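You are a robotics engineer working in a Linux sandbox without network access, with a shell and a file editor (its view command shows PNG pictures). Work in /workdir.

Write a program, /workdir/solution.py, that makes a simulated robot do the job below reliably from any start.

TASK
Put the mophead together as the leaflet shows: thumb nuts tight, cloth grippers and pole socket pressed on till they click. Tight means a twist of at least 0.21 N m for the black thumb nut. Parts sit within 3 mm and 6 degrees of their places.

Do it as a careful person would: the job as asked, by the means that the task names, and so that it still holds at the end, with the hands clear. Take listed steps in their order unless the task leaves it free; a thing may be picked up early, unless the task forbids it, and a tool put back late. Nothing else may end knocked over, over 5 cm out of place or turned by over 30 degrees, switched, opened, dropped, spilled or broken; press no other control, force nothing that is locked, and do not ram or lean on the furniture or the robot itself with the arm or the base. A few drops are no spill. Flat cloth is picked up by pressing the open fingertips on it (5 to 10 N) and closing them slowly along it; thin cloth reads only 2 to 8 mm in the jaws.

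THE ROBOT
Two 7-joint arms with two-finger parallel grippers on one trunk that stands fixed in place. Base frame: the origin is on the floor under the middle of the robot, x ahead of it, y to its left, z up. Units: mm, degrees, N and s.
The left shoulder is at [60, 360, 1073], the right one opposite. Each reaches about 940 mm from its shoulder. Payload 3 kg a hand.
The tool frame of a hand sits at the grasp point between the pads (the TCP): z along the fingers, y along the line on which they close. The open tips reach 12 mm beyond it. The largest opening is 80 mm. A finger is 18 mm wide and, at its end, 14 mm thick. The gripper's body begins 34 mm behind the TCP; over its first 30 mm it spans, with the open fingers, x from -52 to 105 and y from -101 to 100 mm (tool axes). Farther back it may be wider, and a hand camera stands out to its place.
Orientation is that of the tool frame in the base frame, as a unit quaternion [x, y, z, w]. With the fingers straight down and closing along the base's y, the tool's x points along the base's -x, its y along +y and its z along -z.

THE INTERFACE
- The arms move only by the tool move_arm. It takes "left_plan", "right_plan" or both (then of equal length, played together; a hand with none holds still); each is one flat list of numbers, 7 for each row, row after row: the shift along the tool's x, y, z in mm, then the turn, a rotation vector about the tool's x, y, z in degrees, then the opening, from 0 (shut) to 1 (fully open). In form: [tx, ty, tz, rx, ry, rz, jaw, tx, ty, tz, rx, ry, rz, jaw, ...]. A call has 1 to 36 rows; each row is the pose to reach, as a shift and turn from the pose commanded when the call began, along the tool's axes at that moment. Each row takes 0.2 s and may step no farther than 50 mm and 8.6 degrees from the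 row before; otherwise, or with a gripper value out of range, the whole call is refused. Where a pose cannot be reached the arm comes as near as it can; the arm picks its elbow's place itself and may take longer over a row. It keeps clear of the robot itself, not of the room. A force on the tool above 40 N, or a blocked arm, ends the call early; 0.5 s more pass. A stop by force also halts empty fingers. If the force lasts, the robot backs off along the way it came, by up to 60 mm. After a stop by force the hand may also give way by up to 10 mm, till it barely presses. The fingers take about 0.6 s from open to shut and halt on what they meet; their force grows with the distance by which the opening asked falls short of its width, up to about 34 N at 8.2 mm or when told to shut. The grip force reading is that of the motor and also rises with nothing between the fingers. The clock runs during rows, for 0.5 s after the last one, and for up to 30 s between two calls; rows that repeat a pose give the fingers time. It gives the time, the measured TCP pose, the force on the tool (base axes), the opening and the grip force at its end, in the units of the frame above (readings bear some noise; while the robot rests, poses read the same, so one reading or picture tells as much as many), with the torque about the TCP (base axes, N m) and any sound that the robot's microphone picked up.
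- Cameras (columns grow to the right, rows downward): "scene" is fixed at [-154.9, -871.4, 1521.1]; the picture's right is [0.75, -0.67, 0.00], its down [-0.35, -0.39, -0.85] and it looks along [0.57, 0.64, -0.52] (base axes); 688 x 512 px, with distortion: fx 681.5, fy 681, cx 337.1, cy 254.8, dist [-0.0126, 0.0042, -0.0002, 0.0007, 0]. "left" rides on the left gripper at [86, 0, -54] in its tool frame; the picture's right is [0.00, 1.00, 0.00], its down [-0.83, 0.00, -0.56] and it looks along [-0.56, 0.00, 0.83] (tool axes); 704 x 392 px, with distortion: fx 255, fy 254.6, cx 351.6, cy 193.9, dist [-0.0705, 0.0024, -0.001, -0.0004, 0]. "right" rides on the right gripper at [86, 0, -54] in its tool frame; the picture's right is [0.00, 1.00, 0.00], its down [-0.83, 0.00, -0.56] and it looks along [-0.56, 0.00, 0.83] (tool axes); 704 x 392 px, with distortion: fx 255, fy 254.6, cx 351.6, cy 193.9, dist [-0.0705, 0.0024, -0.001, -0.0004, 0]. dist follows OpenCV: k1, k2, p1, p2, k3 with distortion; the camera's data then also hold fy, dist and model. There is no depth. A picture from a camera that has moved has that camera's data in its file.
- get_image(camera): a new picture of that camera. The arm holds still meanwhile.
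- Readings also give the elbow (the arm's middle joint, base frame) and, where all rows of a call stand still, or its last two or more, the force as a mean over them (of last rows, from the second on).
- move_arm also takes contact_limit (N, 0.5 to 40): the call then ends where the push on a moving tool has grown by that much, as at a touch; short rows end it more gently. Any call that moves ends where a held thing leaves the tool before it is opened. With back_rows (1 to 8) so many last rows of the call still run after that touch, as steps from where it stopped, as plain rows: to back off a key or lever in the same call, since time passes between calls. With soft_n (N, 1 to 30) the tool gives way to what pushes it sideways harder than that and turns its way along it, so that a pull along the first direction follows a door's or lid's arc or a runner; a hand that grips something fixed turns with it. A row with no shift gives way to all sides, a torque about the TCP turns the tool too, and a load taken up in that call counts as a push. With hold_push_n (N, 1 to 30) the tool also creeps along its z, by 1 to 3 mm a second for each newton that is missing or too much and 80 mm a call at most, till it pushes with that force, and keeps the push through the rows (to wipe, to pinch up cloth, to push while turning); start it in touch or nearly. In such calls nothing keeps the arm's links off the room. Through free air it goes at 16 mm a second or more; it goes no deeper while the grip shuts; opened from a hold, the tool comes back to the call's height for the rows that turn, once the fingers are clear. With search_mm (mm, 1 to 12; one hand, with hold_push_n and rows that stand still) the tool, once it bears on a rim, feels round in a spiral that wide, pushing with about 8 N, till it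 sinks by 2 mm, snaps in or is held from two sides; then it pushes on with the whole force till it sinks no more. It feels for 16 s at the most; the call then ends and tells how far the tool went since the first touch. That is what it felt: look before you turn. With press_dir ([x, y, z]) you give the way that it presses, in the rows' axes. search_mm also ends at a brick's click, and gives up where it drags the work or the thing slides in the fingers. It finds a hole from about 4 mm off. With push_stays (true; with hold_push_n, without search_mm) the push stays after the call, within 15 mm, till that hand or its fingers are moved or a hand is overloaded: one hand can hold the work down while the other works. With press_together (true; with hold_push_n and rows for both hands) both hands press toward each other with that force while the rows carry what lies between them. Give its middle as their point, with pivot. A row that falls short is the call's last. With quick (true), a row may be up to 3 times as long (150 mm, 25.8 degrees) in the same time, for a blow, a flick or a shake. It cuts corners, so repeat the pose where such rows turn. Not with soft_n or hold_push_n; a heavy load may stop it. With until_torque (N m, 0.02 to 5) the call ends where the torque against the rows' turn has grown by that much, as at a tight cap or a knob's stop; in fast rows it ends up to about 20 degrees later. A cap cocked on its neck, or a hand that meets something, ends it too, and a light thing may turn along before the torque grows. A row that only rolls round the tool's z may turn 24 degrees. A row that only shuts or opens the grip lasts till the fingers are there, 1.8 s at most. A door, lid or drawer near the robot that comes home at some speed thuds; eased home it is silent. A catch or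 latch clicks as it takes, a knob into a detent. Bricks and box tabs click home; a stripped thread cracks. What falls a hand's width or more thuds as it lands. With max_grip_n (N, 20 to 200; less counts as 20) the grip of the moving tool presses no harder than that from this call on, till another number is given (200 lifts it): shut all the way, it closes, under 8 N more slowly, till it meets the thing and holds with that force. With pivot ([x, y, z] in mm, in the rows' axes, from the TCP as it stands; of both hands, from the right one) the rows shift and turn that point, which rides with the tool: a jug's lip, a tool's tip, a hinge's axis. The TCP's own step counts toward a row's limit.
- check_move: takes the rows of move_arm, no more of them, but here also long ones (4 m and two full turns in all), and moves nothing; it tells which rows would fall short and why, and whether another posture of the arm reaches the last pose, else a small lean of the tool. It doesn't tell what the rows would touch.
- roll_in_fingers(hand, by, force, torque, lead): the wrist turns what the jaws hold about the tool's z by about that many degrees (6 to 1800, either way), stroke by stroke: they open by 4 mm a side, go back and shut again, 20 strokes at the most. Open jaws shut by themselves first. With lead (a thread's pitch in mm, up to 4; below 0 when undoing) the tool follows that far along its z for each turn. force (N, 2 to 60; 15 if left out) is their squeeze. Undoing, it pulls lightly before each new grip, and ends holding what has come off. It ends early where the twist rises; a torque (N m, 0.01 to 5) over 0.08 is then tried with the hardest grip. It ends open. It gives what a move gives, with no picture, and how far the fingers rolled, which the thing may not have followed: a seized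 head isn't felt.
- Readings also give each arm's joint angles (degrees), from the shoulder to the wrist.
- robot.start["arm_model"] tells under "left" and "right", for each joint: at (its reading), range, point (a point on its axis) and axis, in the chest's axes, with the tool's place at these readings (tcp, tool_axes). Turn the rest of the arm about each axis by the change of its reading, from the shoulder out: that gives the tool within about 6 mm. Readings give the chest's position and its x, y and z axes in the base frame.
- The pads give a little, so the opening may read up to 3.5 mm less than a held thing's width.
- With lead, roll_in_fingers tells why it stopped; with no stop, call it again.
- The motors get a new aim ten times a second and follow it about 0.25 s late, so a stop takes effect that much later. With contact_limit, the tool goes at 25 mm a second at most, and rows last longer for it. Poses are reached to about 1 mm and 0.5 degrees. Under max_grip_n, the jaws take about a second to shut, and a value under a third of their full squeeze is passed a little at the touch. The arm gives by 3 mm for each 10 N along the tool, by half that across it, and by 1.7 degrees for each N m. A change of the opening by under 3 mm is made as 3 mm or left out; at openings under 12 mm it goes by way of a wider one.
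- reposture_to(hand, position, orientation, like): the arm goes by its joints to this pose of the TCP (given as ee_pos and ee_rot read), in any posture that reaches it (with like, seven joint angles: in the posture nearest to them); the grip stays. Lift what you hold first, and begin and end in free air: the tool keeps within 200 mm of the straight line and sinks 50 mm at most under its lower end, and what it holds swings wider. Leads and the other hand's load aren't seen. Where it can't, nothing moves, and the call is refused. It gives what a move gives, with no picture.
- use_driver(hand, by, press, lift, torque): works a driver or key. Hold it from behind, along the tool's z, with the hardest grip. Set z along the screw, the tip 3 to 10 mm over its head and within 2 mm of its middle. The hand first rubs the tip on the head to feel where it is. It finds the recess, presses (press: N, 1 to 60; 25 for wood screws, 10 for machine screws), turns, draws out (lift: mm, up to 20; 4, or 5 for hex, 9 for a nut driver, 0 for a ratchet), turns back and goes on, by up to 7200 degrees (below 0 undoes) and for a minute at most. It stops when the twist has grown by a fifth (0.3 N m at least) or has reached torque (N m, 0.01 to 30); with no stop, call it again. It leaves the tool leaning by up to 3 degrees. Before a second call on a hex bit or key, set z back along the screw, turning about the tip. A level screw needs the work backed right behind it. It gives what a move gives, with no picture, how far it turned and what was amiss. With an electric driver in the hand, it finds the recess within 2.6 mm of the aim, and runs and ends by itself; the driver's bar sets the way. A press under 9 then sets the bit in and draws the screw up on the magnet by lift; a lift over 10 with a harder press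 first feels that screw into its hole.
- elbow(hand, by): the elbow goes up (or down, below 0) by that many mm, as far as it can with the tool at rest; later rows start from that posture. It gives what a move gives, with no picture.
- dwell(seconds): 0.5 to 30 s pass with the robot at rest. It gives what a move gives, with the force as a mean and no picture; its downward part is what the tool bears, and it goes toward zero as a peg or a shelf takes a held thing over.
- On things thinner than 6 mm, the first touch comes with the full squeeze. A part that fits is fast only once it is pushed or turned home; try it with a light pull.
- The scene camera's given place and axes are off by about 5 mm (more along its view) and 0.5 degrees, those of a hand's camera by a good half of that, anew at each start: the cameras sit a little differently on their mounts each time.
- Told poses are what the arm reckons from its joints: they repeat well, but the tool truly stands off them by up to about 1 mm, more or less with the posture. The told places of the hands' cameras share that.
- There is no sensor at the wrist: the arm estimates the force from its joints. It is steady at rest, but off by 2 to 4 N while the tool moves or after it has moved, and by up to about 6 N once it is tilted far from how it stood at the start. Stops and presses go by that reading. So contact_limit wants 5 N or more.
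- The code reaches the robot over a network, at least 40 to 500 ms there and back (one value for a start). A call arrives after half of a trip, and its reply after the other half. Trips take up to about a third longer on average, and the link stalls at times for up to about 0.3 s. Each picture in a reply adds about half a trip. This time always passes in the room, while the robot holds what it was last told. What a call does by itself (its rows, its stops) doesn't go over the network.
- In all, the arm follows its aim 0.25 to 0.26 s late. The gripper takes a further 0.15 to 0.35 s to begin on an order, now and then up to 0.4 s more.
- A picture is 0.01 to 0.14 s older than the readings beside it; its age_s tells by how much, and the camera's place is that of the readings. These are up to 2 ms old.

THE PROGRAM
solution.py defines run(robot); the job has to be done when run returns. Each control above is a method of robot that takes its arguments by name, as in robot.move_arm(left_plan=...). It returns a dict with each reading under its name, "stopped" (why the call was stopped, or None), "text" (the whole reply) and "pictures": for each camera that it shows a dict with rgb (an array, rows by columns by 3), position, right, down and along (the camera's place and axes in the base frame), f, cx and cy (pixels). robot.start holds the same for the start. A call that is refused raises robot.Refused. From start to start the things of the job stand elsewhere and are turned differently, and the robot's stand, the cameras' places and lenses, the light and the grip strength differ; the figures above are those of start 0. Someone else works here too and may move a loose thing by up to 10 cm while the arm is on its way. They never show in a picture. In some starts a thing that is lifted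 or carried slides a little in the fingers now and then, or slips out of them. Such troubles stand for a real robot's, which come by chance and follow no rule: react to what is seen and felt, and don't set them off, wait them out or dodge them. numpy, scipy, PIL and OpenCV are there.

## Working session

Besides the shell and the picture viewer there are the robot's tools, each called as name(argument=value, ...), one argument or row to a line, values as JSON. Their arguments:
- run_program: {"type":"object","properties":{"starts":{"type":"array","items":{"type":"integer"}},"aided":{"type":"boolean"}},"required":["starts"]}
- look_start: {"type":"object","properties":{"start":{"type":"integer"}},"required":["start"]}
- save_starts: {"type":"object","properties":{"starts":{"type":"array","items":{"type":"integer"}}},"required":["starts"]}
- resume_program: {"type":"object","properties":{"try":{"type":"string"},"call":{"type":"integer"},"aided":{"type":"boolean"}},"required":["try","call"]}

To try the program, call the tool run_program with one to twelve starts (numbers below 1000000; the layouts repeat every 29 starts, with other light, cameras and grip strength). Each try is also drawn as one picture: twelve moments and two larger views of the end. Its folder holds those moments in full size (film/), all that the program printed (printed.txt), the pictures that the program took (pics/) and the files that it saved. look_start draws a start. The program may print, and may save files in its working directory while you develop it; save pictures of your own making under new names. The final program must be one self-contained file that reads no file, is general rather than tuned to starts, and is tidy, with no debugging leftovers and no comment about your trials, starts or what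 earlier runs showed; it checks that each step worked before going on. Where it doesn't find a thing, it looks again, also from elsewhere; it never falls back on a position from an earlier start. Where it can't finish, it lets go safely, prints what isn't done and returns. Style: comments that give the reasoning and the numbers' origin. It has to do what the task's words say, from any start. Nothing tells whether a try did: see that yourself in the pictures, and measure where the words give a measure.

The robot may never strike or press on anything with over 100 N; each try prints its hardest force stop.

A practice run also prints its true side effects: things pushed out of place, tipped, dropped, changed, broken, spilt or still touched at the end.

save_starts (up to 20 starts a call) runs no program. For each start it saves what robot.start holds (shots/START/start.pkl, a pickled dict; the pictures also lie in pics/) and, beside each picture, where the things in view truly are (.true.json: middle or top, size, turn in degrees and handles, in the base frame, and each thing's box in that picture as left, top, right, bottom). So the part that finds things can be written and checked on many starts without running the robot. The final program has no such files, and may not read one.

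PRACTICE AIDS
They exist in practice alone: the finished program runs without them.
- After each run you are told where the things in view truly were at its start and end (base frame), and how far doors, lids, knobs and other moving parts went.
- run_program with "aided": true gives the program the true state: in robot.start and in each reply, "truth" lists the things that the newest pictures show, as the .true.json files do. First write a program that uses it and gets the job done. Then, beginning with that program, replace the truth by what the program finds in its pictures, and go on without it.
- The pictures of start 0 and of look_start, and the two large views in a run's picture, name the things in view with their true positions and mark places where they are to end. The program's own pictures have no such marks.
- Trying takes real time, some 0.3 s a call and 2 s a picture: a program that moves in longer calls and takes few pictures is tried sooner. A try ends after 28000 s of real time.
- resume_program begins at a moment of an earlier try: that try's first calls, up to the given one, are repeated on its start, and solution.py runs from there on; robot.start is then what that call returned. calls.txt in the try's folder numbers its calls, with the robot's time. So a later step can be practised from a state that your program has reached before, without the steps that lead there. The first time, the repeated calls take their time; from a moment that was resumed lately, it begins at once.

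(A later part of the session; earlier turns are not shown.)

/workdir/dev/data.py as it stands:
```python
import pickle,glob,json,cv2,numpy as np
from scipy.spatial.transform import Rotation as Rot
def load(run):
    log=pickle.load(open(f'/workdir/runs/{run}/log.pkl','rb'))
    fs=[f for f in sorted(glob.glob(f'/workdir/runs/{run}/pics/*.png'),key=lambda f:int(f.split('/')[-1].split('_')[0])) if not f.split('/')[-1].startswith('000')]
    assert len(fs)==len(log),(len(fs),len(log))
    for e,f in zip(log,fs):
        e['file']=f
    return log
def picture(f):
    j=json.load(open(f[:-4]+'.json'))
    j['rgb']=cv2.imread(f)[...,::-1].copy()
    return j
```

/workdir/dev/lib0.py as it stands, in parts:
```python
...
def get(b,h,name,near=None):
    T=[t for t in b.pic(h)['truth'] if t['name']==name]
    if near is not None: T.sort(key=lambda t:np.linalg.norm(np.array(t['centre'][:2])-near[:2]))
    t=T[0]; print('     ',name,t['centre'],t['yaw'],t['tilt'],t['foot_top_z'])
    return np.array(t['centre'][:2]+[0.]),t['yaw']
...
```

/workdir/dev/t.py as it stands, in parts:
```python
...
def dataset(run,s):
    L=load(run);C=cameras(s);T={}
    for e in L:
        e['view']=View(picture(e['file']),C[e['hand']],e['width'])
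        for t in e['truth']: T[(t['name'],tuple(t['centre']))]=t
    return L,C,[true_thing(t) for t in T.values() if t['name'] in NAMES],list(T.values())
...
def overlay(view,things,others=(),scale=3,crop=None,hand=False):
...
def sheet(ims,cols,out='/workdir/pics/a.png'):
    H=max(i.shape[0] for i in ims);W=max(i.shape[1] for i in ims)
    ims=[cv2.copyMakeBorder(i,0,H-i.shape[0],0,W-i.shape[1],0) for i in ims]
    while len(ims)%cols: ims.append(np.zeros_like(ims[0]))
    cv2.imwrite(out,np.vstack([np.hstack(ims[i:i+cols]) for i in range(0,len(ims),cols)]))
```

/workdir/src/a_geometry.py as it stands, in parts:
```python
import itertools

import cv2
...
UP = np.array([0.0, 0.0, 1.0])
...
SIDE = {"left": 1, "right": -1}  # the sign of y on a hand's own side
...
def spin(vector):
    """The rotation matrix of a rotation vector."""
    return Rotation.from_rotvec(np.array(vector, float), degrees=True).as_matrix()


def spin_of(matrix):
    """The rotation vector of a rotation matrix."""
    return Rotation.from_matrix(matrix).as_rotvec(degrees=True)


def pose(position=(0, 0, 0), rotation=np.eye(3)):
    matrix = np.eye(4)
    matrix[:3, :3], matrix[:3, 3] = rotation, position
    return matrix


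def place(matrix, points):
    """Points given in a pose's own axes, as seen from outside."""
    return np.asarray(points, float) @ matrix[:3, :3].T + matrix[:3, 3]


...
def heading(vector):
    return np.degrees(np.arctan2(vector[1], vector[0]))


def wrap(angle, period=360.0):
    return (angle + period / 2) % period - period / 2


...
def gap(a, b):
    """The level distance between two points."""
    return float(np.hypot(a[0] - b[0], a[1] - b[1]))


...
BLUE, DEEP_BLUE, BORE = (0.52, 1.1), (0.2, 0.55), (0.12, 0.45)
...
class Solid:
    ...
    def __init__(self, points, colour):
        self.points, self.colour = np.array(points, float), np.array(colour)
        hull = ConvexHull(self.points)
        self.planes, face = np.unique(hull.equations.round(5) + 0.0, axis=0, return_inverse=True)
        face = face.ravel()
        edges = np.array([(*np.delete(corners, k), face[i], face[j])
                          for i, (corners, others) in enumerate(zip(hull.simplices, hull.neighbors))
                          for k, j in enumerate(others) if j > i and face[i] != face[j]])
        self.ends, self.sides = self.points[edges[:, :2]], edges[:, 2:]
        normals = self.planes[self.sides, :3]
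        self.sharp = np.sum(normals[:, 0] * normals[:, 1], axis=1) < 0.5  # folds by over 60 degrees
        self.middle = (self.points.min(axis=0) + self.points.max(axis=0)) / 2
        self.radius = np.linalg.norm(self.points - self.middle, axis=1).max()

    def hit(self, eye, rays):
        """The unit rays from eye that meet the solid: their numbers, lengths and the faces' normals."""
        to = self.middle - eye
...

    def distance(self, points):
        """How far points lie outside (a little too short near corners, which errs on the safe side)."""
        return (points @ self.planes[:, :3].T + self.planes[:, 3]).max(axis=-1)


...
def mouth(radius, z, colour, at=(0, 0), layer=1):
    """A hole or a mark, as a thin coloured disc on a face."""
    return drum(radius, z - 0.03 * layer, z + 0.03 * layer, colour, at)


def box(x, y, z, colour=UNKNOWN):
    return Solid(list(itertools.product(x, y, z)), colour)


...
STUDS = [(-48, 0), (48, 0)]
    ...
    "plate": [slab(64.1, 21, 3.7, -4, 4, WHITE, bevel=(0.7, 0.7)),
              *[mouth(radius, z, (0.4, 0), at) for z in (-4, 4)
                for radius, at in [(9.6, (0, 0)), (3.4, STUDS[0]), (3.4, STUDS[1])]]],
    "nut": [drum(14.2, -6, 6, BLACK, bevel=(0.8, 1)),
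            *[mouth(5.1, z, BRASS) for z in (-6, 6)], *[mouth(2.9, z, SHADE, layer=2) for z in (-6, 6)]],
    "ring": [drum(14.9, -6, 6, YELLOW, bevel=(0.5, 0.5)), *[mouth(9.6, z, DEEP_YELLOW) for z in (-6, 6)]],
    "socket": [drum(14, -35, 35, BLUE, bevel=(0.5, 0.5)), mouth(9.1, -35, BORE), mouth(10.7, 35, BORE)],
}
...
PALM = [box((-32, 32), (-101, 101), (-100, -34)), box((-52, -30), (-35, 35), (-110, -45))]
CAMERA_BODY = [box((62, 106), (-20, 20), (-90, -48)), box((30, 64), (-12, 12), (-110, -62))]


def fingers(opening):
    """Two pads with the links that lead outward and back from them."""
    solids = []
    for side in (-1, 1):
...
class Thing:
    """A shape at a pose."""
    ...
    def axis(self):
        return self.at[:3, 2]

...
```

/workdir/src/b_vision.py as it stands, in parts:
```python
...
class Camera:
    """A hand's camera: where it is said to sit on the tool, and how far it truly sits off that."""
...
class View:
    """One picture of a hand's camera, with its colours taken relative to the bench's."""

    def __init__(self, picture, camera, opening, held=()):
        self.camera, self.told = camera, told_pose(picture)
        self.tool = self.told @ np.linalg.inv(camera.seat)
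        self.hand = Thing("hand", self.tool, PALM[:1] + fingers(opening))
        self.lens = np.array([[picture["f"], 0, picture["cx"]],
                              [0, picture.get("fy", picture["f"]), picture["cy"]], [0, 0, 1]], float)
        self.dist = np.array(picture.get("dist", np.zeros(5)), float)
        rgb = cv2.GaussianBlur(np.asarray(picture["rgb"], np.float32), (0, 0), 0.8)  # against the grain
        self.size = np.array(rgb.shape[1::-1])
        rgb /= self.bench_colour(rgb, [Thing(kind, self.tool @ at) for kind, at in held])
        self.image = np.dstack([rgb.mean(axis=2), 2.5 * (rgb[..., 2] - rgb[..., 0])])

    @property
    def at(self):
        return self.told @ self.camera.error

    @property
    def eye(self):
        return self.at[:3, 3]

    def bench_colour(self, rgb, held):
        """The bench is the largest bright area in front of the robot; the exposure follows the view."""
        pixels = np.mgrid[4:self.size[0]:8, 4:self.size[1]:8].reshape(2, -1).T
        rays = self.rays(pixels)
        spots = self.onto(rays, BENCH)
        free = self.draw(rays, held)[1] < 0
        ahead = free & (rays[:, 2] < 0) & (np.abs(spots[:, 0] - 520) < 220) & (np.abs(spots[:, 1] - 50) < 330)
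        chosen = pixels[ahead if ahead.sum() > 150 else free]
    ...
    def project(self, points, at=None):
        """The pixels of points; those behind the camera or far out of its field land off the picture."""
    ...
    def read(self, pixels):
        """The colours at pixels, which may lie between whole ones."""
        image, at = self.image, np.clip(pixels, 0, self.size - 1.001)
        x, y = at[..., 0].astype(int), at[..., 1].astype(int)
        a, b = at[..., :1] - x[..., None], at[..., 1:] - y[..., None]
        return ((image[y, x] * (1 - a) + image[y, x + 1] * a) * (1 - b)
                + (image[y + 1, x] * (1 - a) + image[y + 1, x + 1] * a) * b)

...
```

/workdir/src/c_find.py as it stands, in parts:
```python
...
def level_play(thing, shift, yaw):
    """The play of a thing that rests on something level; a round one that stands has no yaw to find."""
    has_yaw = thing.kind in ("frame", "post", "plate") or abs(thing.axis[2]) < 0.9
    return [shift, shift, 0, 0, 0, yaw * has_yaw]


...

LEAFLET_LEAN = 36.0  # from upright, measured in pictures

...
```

View /workdir/pics/a.png

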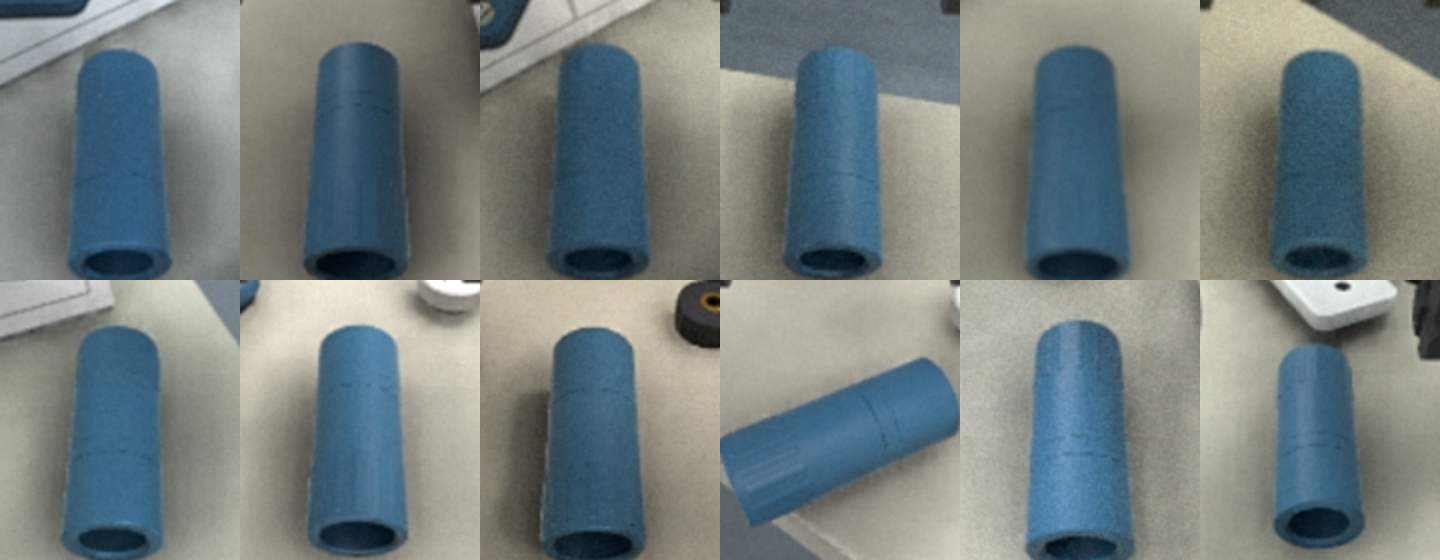

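```bash
cd /workdir && cat > dev/t7.py <<'EOF'
exec(open('/workdir/dev/t.py').read())
def bore(view,t):
    end=np.sign(t.axis@(view.eye-t.middle))
    across=np.cross(t.axis,view.eye-t.middle);across/=np.linalg.norm(across);up=np.cross(across,t.axis)
    up*=np.sign(up@(view.eye-t.middle))
    radii=np.arange(7,13.6,.25)
    ways=np.array([across*np.cos(a)*s+up*np.sin(a) for a in np.radians(np.arange(-10,41,10)) for s in(-1,1)])
    c=view.read(view.project(t.middle+35*end*t.axis+radii[:,None,None]*ways)).sum(axis=2).mean(axis=1)
    g=c[2:]-c[:-2]
    return end,radii[1:-1][g.argmax()],g.max()
for s in range(1,13):
    L,C,TT,raw=dataset(f'016_start{s}',s)
    F=[t for t in TT if t.kind=='frame'][0]
    for h in HANDS:
        W=[e['view'] for e in L if e['tag']=='calib' and e['hand']==h]
        fit(W,F,[],[10,10,0,0,0,5],search=20,calibrate=True)
    e=[e for e in L if e['tag']=='pole socket'][0];v=e['view']
    ts=[t for t in TT if t.kind=='socket'];t=ts[-1]
    u=Thing('socket',t.at,SHAPES['socket'][:1]);sh,n=fit([v],u,[],level_play(u,5,5),search=6)
    print(s,[x.middle for x in ts],round(sh,2),place(np.linalg.inv(t.at),u.middle),bore(v,u))
EOF
OMP_NUM_THREADS=1 python dev/t7.py; cat runs/016_start10/printed.txt | head -20; python - <<'EOF'
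import pickle
L=pickle.load(open('/workdir/runs/016_start10/log.pkl','rb'))
for e in L:
    print(e['tag'],e['hand'],e['pos'],[(t['centre'],t['yaw']) for t in e['truth'] if t['name']=='pole socket'])
EOF
```

```text
1 [array([589.,  54., 754.])] 1.0 [ 0.   -0.39 -0.84] (np.float64(-1.0), np.float64(10.0), np.float64(0.04915313750571948))
2 [array([333.,  36., 754.])] 1.0 [ 0.   -0.36 -0.21] (np.float64(1.0), np.float64(10.75), np.float64(0.06188878458961844))
3 [array([695., -23., 754.])] 1.0 [ 0.   -0.39  0.68] (np.float64(-1.0), np.float64(9.5), np.float64(0.05323230099352838))
4 [array([ 573., -158.,  754.])] 1.0 [0.   1.09 0.49] (np.float64(-1.0), np.float64(9.75), np.float64(0.06811380719822102))
5 [array([ 458., -301.,  754.])] 1.0 [ 0.   -0.37  0.42] (np.float64(1.0), np.float64(11.25), np.float64(0.07859586657425344))
6 [array([ 508., -233.,  754.])] 0.99 [ 0.   -0.4  -0.23] (np.float64(-1.0), np.float64(10.0), np.float64(0.07151693264036552))
7 [array([ 738., -187.,  754.])] 1.0 [0.   0.52 0.37] (np.float64(-1.0), np.float64(10.25), np.float64(0.08090684608703136))
8 [array([ 427., -109.,  754.])] 1.0 [ 0.    0.07 -0.98] (np.float64(1.0), np.float64(11.0), np.float64(0.10703921250292114))
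9 [array([ 292., -174.,  754.])] 0.91 [ 0.   -1.43  0.24] (np.float64(1.0), np.float64(11.0), np.float64(0.06398137178982466))
10 [array([ 314., -125.,  754.])] 0.01 [-0.   -3.15  0.02] (np.float64(1.0), np.float64(10.25), np.float64(0.005166640459084992))
11 [array([647., -76., 754.])] 0.99 [-0.   -0.36 -0.09] (np.float64(-1.0), np.float64(9.75), np.float64(0.05969986851285858))
12 [array([ 497., -170.,  754.])] 1.0 [ 0.    0.29 -1.04] (np.float64(-1.0), np.float64(9.75), np.float64(0.07359798218918878))
survey left [441.8, 219.5, 967.5] [([314.0, -125.0, 754.0], -142.0)]
survey right [441.2, -180.1, 967.2] [([314.0, -125.0, 754.0], -142.0)]
survey left [655.7, 219.9, 991.9] [([314.0, -125.0, 754.0], -142.0)]
survey right [655.0, -180.2, 991.3] [([314.0, -125.0, 754.0], -142.0)]
calib left [568.8, -59.9, 879.6] [([314.0, -125.0, 754.0], -142.0)]
calib left [531.5, -60.4, 860.5] [([314.0, -125.0, 754.0], -142.0)]
calib left [531.5, -60.6, 860.0] [([314.0, -125.0, 754.0], -142.0)]
calib left [541.4, -60.2, 844.9] [([314.0, -125.0, 754.0], -142.0)]
swivel post left [510.5, 179.3, 854.4] [([314.0, -125.0, 754.0], -142.0)]
keeper plate left [408.3, 7.9, 829.6] [([314.0, -125.0, 754.0], -142.0)]
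black thumb nut left [560.4, 251.6, 829.7] [([314.0, -125.0, 754.0], -142.0)]
cloth gripper left [351.5, 149.2, 829.2] [([314.0, -125.0, 754.0], -142.0)]
calib right [568.8, -60.2, 879.9] [([314.0, -125.0, 754.0], -142.0)]
calib right [531.0, -60.3, 860.4] [([314.0, -125.0, 754.0], -142.0)]
calib right [531.7, -60.3, 859.7] [([314.0, -125.0, 754.0], -142.0)]
calib right [541.0, -60.5, 844.5] [([314.0, -125.0, 754.0], -142.0)]
yellow marker ring right [660.8, -68.5, 829.3] [([314.0, -125.0, 754.0], -142.0)]
pole socket right [314.7, -125.4, 829.9] [([314.0, -125.0, 754.0], -142.0)]
cloth gripper right [399.4, -132.3, 829.9] [([314.0, -125.0, 754.0], -142.0)]
```

```bash
cd /workdir && cat > dev/t8.py <<'EOF'
exec(open('/workdir/dev/t.py').read())
L,C,TT,raw=dataset('016_start10',10)
for e in L[-4:]: print(e['tag'],e['file'],e['pos'],e['rot'],e['view'].tool[:3,3],heading(e['view'].tool[:3,1])-90, json.load(open(e['file'][:-4]+'.json')).get('age_s'))
sheet([overlay(e['view'],TT,scale=1) for e in [L[1]]+L[-3:]],2)
EOF
OMP_NUM_THREADS=1 python dev/t8.py; tail -12 runs/016_start10/calls.txt
```

```text
calib /workdir/runs/016_start10/pics/047_right.png [541.0, -60.5, 844.5] [0.002, 1.0, -0.001, -0.002] [541.07 -60.57 844.99] -0.15612469302783438 0.047
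yellow marker ring /workdir/runs/016_start10/pics/049_right.png [660.8, -68.5, 829.3] [0.001, 1.0, -0.001, -0.001] [661.07 -68.37 829.84] -0.08371027216153948 0.044
pole socket /workdir/runs/016_start10/pics/053_right.png [314.7, -125.4, 829.9] [-0.326, 0.945, 0.001, -0.001] [ 314.36 -125.49  830.19] 38.17437160597015 0.042
cloth gripper /workdir/runs/016_start10/pics/056_right.png [399.4, -132.3, 829.9] [-0.001, 1.0, 0.001, -0.003] [ 399.71 -132.7   830.19] 0.17815927158315503 0.036
38 51.4 s move_arm
39 51.5 s get_image
40 53.0 s move_arm
41 53.1 s get_image
42 53.9 s move_arm
43 56.4 s move_arm
44 56.5 s get_image
45 58.1 s move_arm
46 59.5 s move_arm
47 59.6 s get_image
48 60.5 s move_arm
49 63.1 s move_arm
```

View /workdir/pics/a.png

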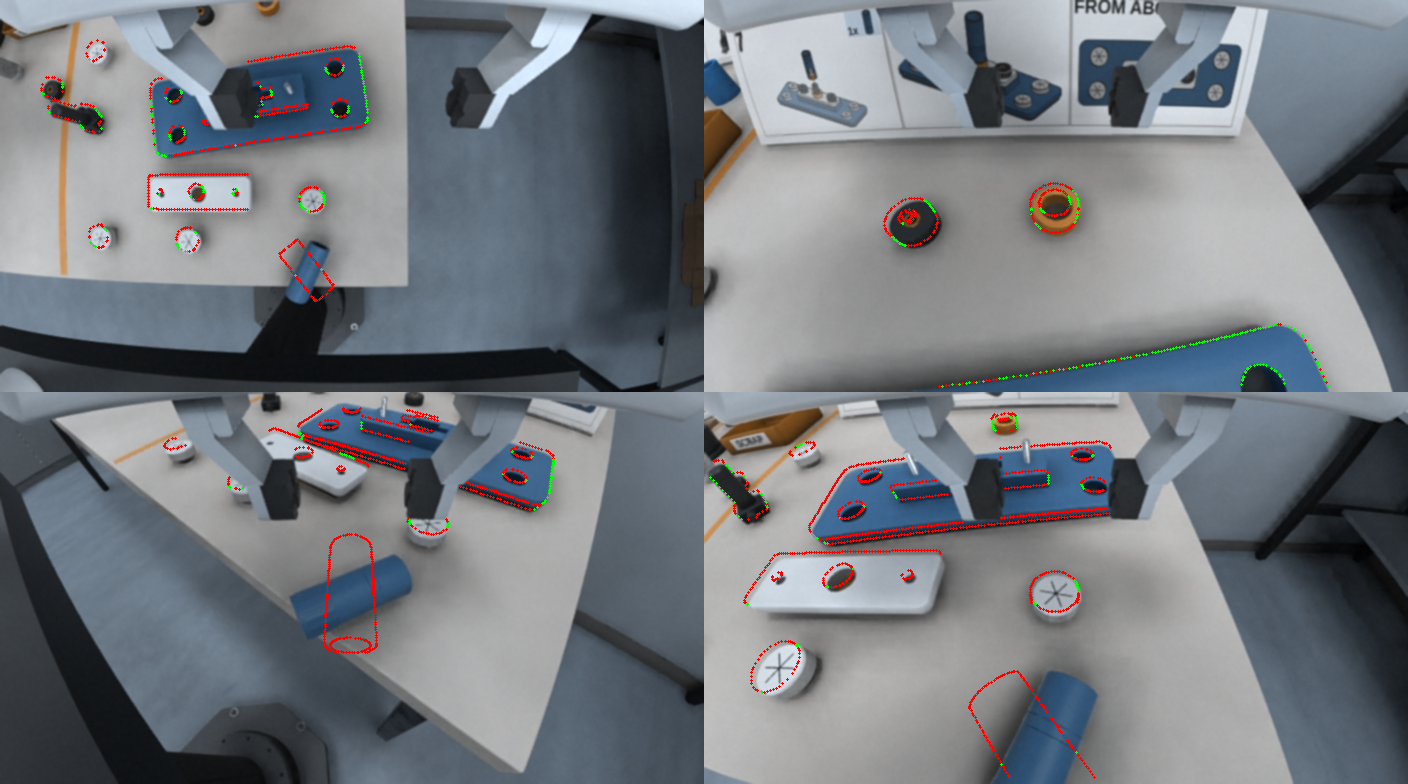

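```bash
cd /workdir && python - <<'EOF'
s=open('src/a_geometry.py').read()
s=s.replace("mouth(9.1, -35, BORE), mouth(10.7, 35, BORE)]","mouth(9.6, -35, BORE), mouth(11, 35, BORE)]")
s=s.replace('''              *[mouth(radius, z, (0.4, 0), at) for z in (-4, 4)
                for radius, at in [(9.6, (0, 0)), (3.4, STUDS[0]), (3.4, STUDS[1])]]],
''','''              *[mouth(radius, z, (0.4, 0), at) for z in (-4, 4)
                for radius, at in [(9.6, (0, 0)), (3.4, STUDS[0]), (3.4, STUDS[1])]]],
    "rest": [box((-50, 50), (-12, 12), (0, 12))],  # the wooden block that the plate comes on
''')
s=s.replace('''        self.radius = np.linalg.norm(self.points - self.middle, axis=1).max()
''','''        self.radius = np.linalg.norm(self.points - self.middle, axis=1).max()
        wire = np.concatenate([np.linspace(a, b, int(np.linalg.norm(b - a) / 6) + 2) for a, b in self.ends])
        self.wire = wire[np.unique((wire / 4).round(), axis=0, return_index=True)[1]]  # points along its edges
''')
s=s.replace('''CAMERA_BODY = [box((62, 106), (-20, 20), (-90, -48)), box((30, 64), (-12, 12), (-110, -62))]


def fingers(opening):''','''CAMERA_BODY = [box((62, 106), (-20, 20), (-90, -48)), box((30, 64), (-12, 12), (-110, -62))]
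WRIST = [box((-55, 55), (-55, 55), (-330, -100))]


@functools.lru_cache(maxsize=64)
def fingers(opening):''')
s=s.replace("import itertools\n","import functools\nimport itertools\n")
s=s.replace('''    @property
    def yaw(self):
        return heading(self.at[:3, 0])
''','''    @property
    def lying(self):
        return abs(self.axis[2]) < 0.7

    @property
    def yaw(self):
        return heading(self.axis if self.lying else self.at[:3, 0])
''')
s=s.replace('''    def distance(self, points):
        own = place''','''    def wire(self):
        return place(self.at, np.concatenate([solid.wire for solid in self.solids]))

    def within(self, outer):
        """The same thing, where its pose was given in the axes of an outer pose."""
        return Thing(self.kind, outer @ self.at, self.solids)

    def distance(self, points):
        own = place''')
open('src/a_geometry.py','w').write(s)

s=open('src/b_vision.py').read()
s=s.replace("def __init__(self, picture, camera, opening, held=()):","def __init__(self, picture, camera, opening, load=None):")
s=s.replace("PALM[:1] + fingers(opening))","PALM[:1] + fingers(round(opening, 1)))")
s=s.replace("[Thing(kind, self.tool @ at) for kind, at in held])","[load.within(self.tool)] if load else [])")
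open('src/b_vision.py','w').write(s)

s=open('src/c_find.py').read()
s=s.replace('''or abs(thing.axis[2]) < 0.9''','''or thing.lying''')
s=s.replace('''LEAFLET_LEAN = 36.0''','''def bore_radius(view, socket):
    """The radius of the socket's bore at the end that faces the camera: there its dark gives way to the wall."""
    to_eye = view.eye - socket.middle
    end = socket.middle + 35 * socket.axis * np.sign(socket.axis @ to_eye)
    across = np.cross(socket.axis, to_eye) / np.linalg.norm(np.cross(socket.axis, to_eye))
    radii = np.arange(7.5, 13, 0.1)
    # To the sides, where an error in the socket's place along its axis changes nothing.
    ways = np.array([spin(socket.axis * angle) @ across for angle in (-16, -8, 0, 8, 16)])
    profiles = [view.read(view.project(end + radii[:, None, None] * side * ways)).sum(axis=2).mean(axis=1)
                for side in (-1, 1)]
    return np.mean([radii[4:-4][np.argmax(profile[8:] - profile[:-8])] for profile in profiles])


LEAFLET_LEAN = 36.0''')
open('src/c_find.py','w').write(s)
EOF
cat > src/d_motion.py <<'EOF'


# ---------------------------------------------------------------------------
# Moving. A stance is a hand's place as five numbers: x, y, z, yaw and pitch. At pitch 0 the fingers
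# point down and the camera looks along the yaw; at pitch -90 the hand lies level with its camera on top.
# The yaw counts on past 180 degrees, so that a move never winds the wrist into its stop.
# ---------------------------------------------------------------------------

class Trouble(Exception):
    """Something did not go as planned; a new look and a new try may mend it."""


def tool_at(stance):
    return pose(stance[:3], spin(UP * stance[3]) @ spin((0, -stance[4], 0)) @ np.diag([-1, 1, -1]))


def stance_of(tool, near_yaw):
    yaw = near_yaw + wrap(heading(tool[:3, 1]) - 90 - near_yaw)
    ahead, _, up = spin(UP * -yaw) @ tool[:3, 2]
    return np.array([*tool[:3, 3], yaw, np.degrees(np.arctan2(ahead, -up))])


def stance_for(at, grip, near_yaw):
    """The stance that gives a part the pose at, when grip is its pose in the tool's axes."""
    stance = stance_of(at @ np.linalg.inv(grip), near_yaw)
    stance[:3] += at[:3, 3] - place(tool_at(stance), grip[:3, 3])
    return stance


def raised(stance, by):
    return stance + (0, 0, by, 0, 0)


def eye_stance(eye, pitch):
    """The stance that puts the hand's camera at a point, looking straight ahead and down."""
    return np.array([*(eye - tool_at([0, 0, 0, 0, pitch])[:3, :3] @ (86, 0, -54)), 0, pitch])


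class Arm:
    """One arm, with its camera and what it holds."""

    REACH = 785  # level distance from the shoulder with the hand pointing down; check_move allows about 798
    WIND = 150  # the last joint turns 164 degrees to either side of its middle

    def __init__(self, robot, name):
        self.robot, self.name, self.side = robot, name, SIDE[name]
        self.shoulder = np.array([60.0, 360 * self.side])
        self.park = np.array([400, 520 * self.side, 1040, 0, 0], float)
        self.reading = robot.start
        self.camera = Camera(robot.start["pictures"][name], self.tool)
        self.opening = 80.0
        self.load = None  # the part in the jaws, with its pose in the tool's axes
        self.aim = self.tool  # the pose last commanded, from which the rows of the next call count
        self.stance = stance_of(self.aim, self.easy_yaw(self.aim[:3, 3]))

    @property
    def tool(self):
        return pose(self.reading[self.name + "_ee_pos"],
                    Rotation.from_quat(self.reading[self.name + "_ee_rot"]).as_matrix())

    @property
    def width(self):
        return self.reading[self.name + "_width"]

    @property
    def clicked(self):
        return any(line.startswith("heard") and ("snap" in line or "click" in line)
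                   for line in self.reading["text"].splitlines())

    def easy_yaw(self, position):
        """The yaw at which the last joint stands in the middle of its range."""
        return heading(position[:2] - self.shoulder) - 45 * self.side

    def strain(self, stance):
        """0 for an easy stance, 1 at the end of the arm's reach or of the wrist's turn."""
        return max((gap(stance, self.shoulder) - 550) / (self.REACH - 550),
                   abs(stance[3] - self.easy_yaw(stance)) / self.WIND)

    def rows(self, stances):
        steps = [np.linalg.inv(self.aim) @ tool_at(stance) for stance in stances]
        return {self.name + "_plan": [float(number) for step in steps
                                      for number in (*step[:3, 3], *spin_of(step[:3, :3]), self.opening / 80)]}

    def still_rows(self, count):
        return {self.name + "_plan": [0, 0, 0, 0, 0, 0, float(self.opening / 80)] * count}

    def reaches(self, stances):
        """Asks the robot whether the hand can go through these stances, from where it is."""
        path = [self.stance]
        for stance in stances:
            path += list(np.linspace(path[-1], stance, int(np.abs(stance - path[-1])[3:].max() / 60) + 2)[1:])
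        try:
            return "fall short" not in self.robot.check_move(**self.rows(path[1:]))["text"]
        except self.robot.Refused:
            return False

    def take_stock(self):
        """After a stop or a push, the pose commanded is about the one measured."""
        self.aim = self.tool
        self.stance = stance_of(self.aim, self.stance[3])

    def move(self, to, step=45, turn=7, **options):
        """Moves in a straight line, by rows of step mm and turn degrees. Tells whether the hand was stopped."""
        askew = np.linalg.norm(spin_of(tool_at(self.stance)[:3, :3].T @ self.aim[:3, :3]))
        count = max(np.linalg.norm((to - self.stance)[:3]) / step,
                    np.linalg.norm((to - self.stance)[3:]) / max(turn - askew, 1), 1)
        path = np.linspace(self.stance, to, int(np.ceil(count)) + 1)[1:]
        for part in np.array_split(path, (len(path) - 1) // 24 + 1):  # a call's turn stays under 180 degrees
            self.reading = self.robot.move_arm(**self.rows([*part, part[-1]]), **options)
            self.stance, self.aim = part[-1], tool_at(part[-1])
            if self.reading["stopped"]:
                self.take_stock()
                return True
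        return False

    def miss(self, stance):
        return stance - stance_of(self.tool, stance[3])

    def go(self, to, **options):
        """A move through free air, which has to arrive."""
        for _ in range(3):
            if self.move(to, **options):
                raise Trouble(f"the {self.name} hand was stopped: {self.reading['stopped']}")
            if np.abs(self.miss(to)).max() < 3:  # poses are reached to about 1 mm
                return
            self.take_stock()
        raise Trouble(f"the {self.name} hand does not reach {to[:3].round()}")

    def settle(self, to):
        """Takes out the last millimetre that friction in the joints leaves."""
        for _ in range(3):
            if np.abs(self.miss(to)).max() > 0.3:
                self.move(self.stance + self.miss(to), step=10)

    def lower(self, by):
        """Goes straight down and stops at a touch (the force reading is off by up to 4 N in a move)."""
        return self.move(raised(self.stance, -by), step=4, contact_limit=7)

    def press(self, force, rows=3, **options):
        """Presses straight down, whichever way the hand points."""
        down = [float(number) for number in -self.aim[2, :3]]
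        self.reading = self.robot.move_arm(**self.still_rows(rows), hold_push_n=force, press_dir=down, **options)
        self.take_stock()

    def grip(self, opening):
        self.opening = opening
        self.reading = self.robot.move_arm(**self.still_rows(1))

    def look(self):
        picture = self.robot.get_image(camera=self.name)["pictures"][self.name]
        return View(picture, self.camera, self.width, self.load)
EOF
```

```text
(no output)
```

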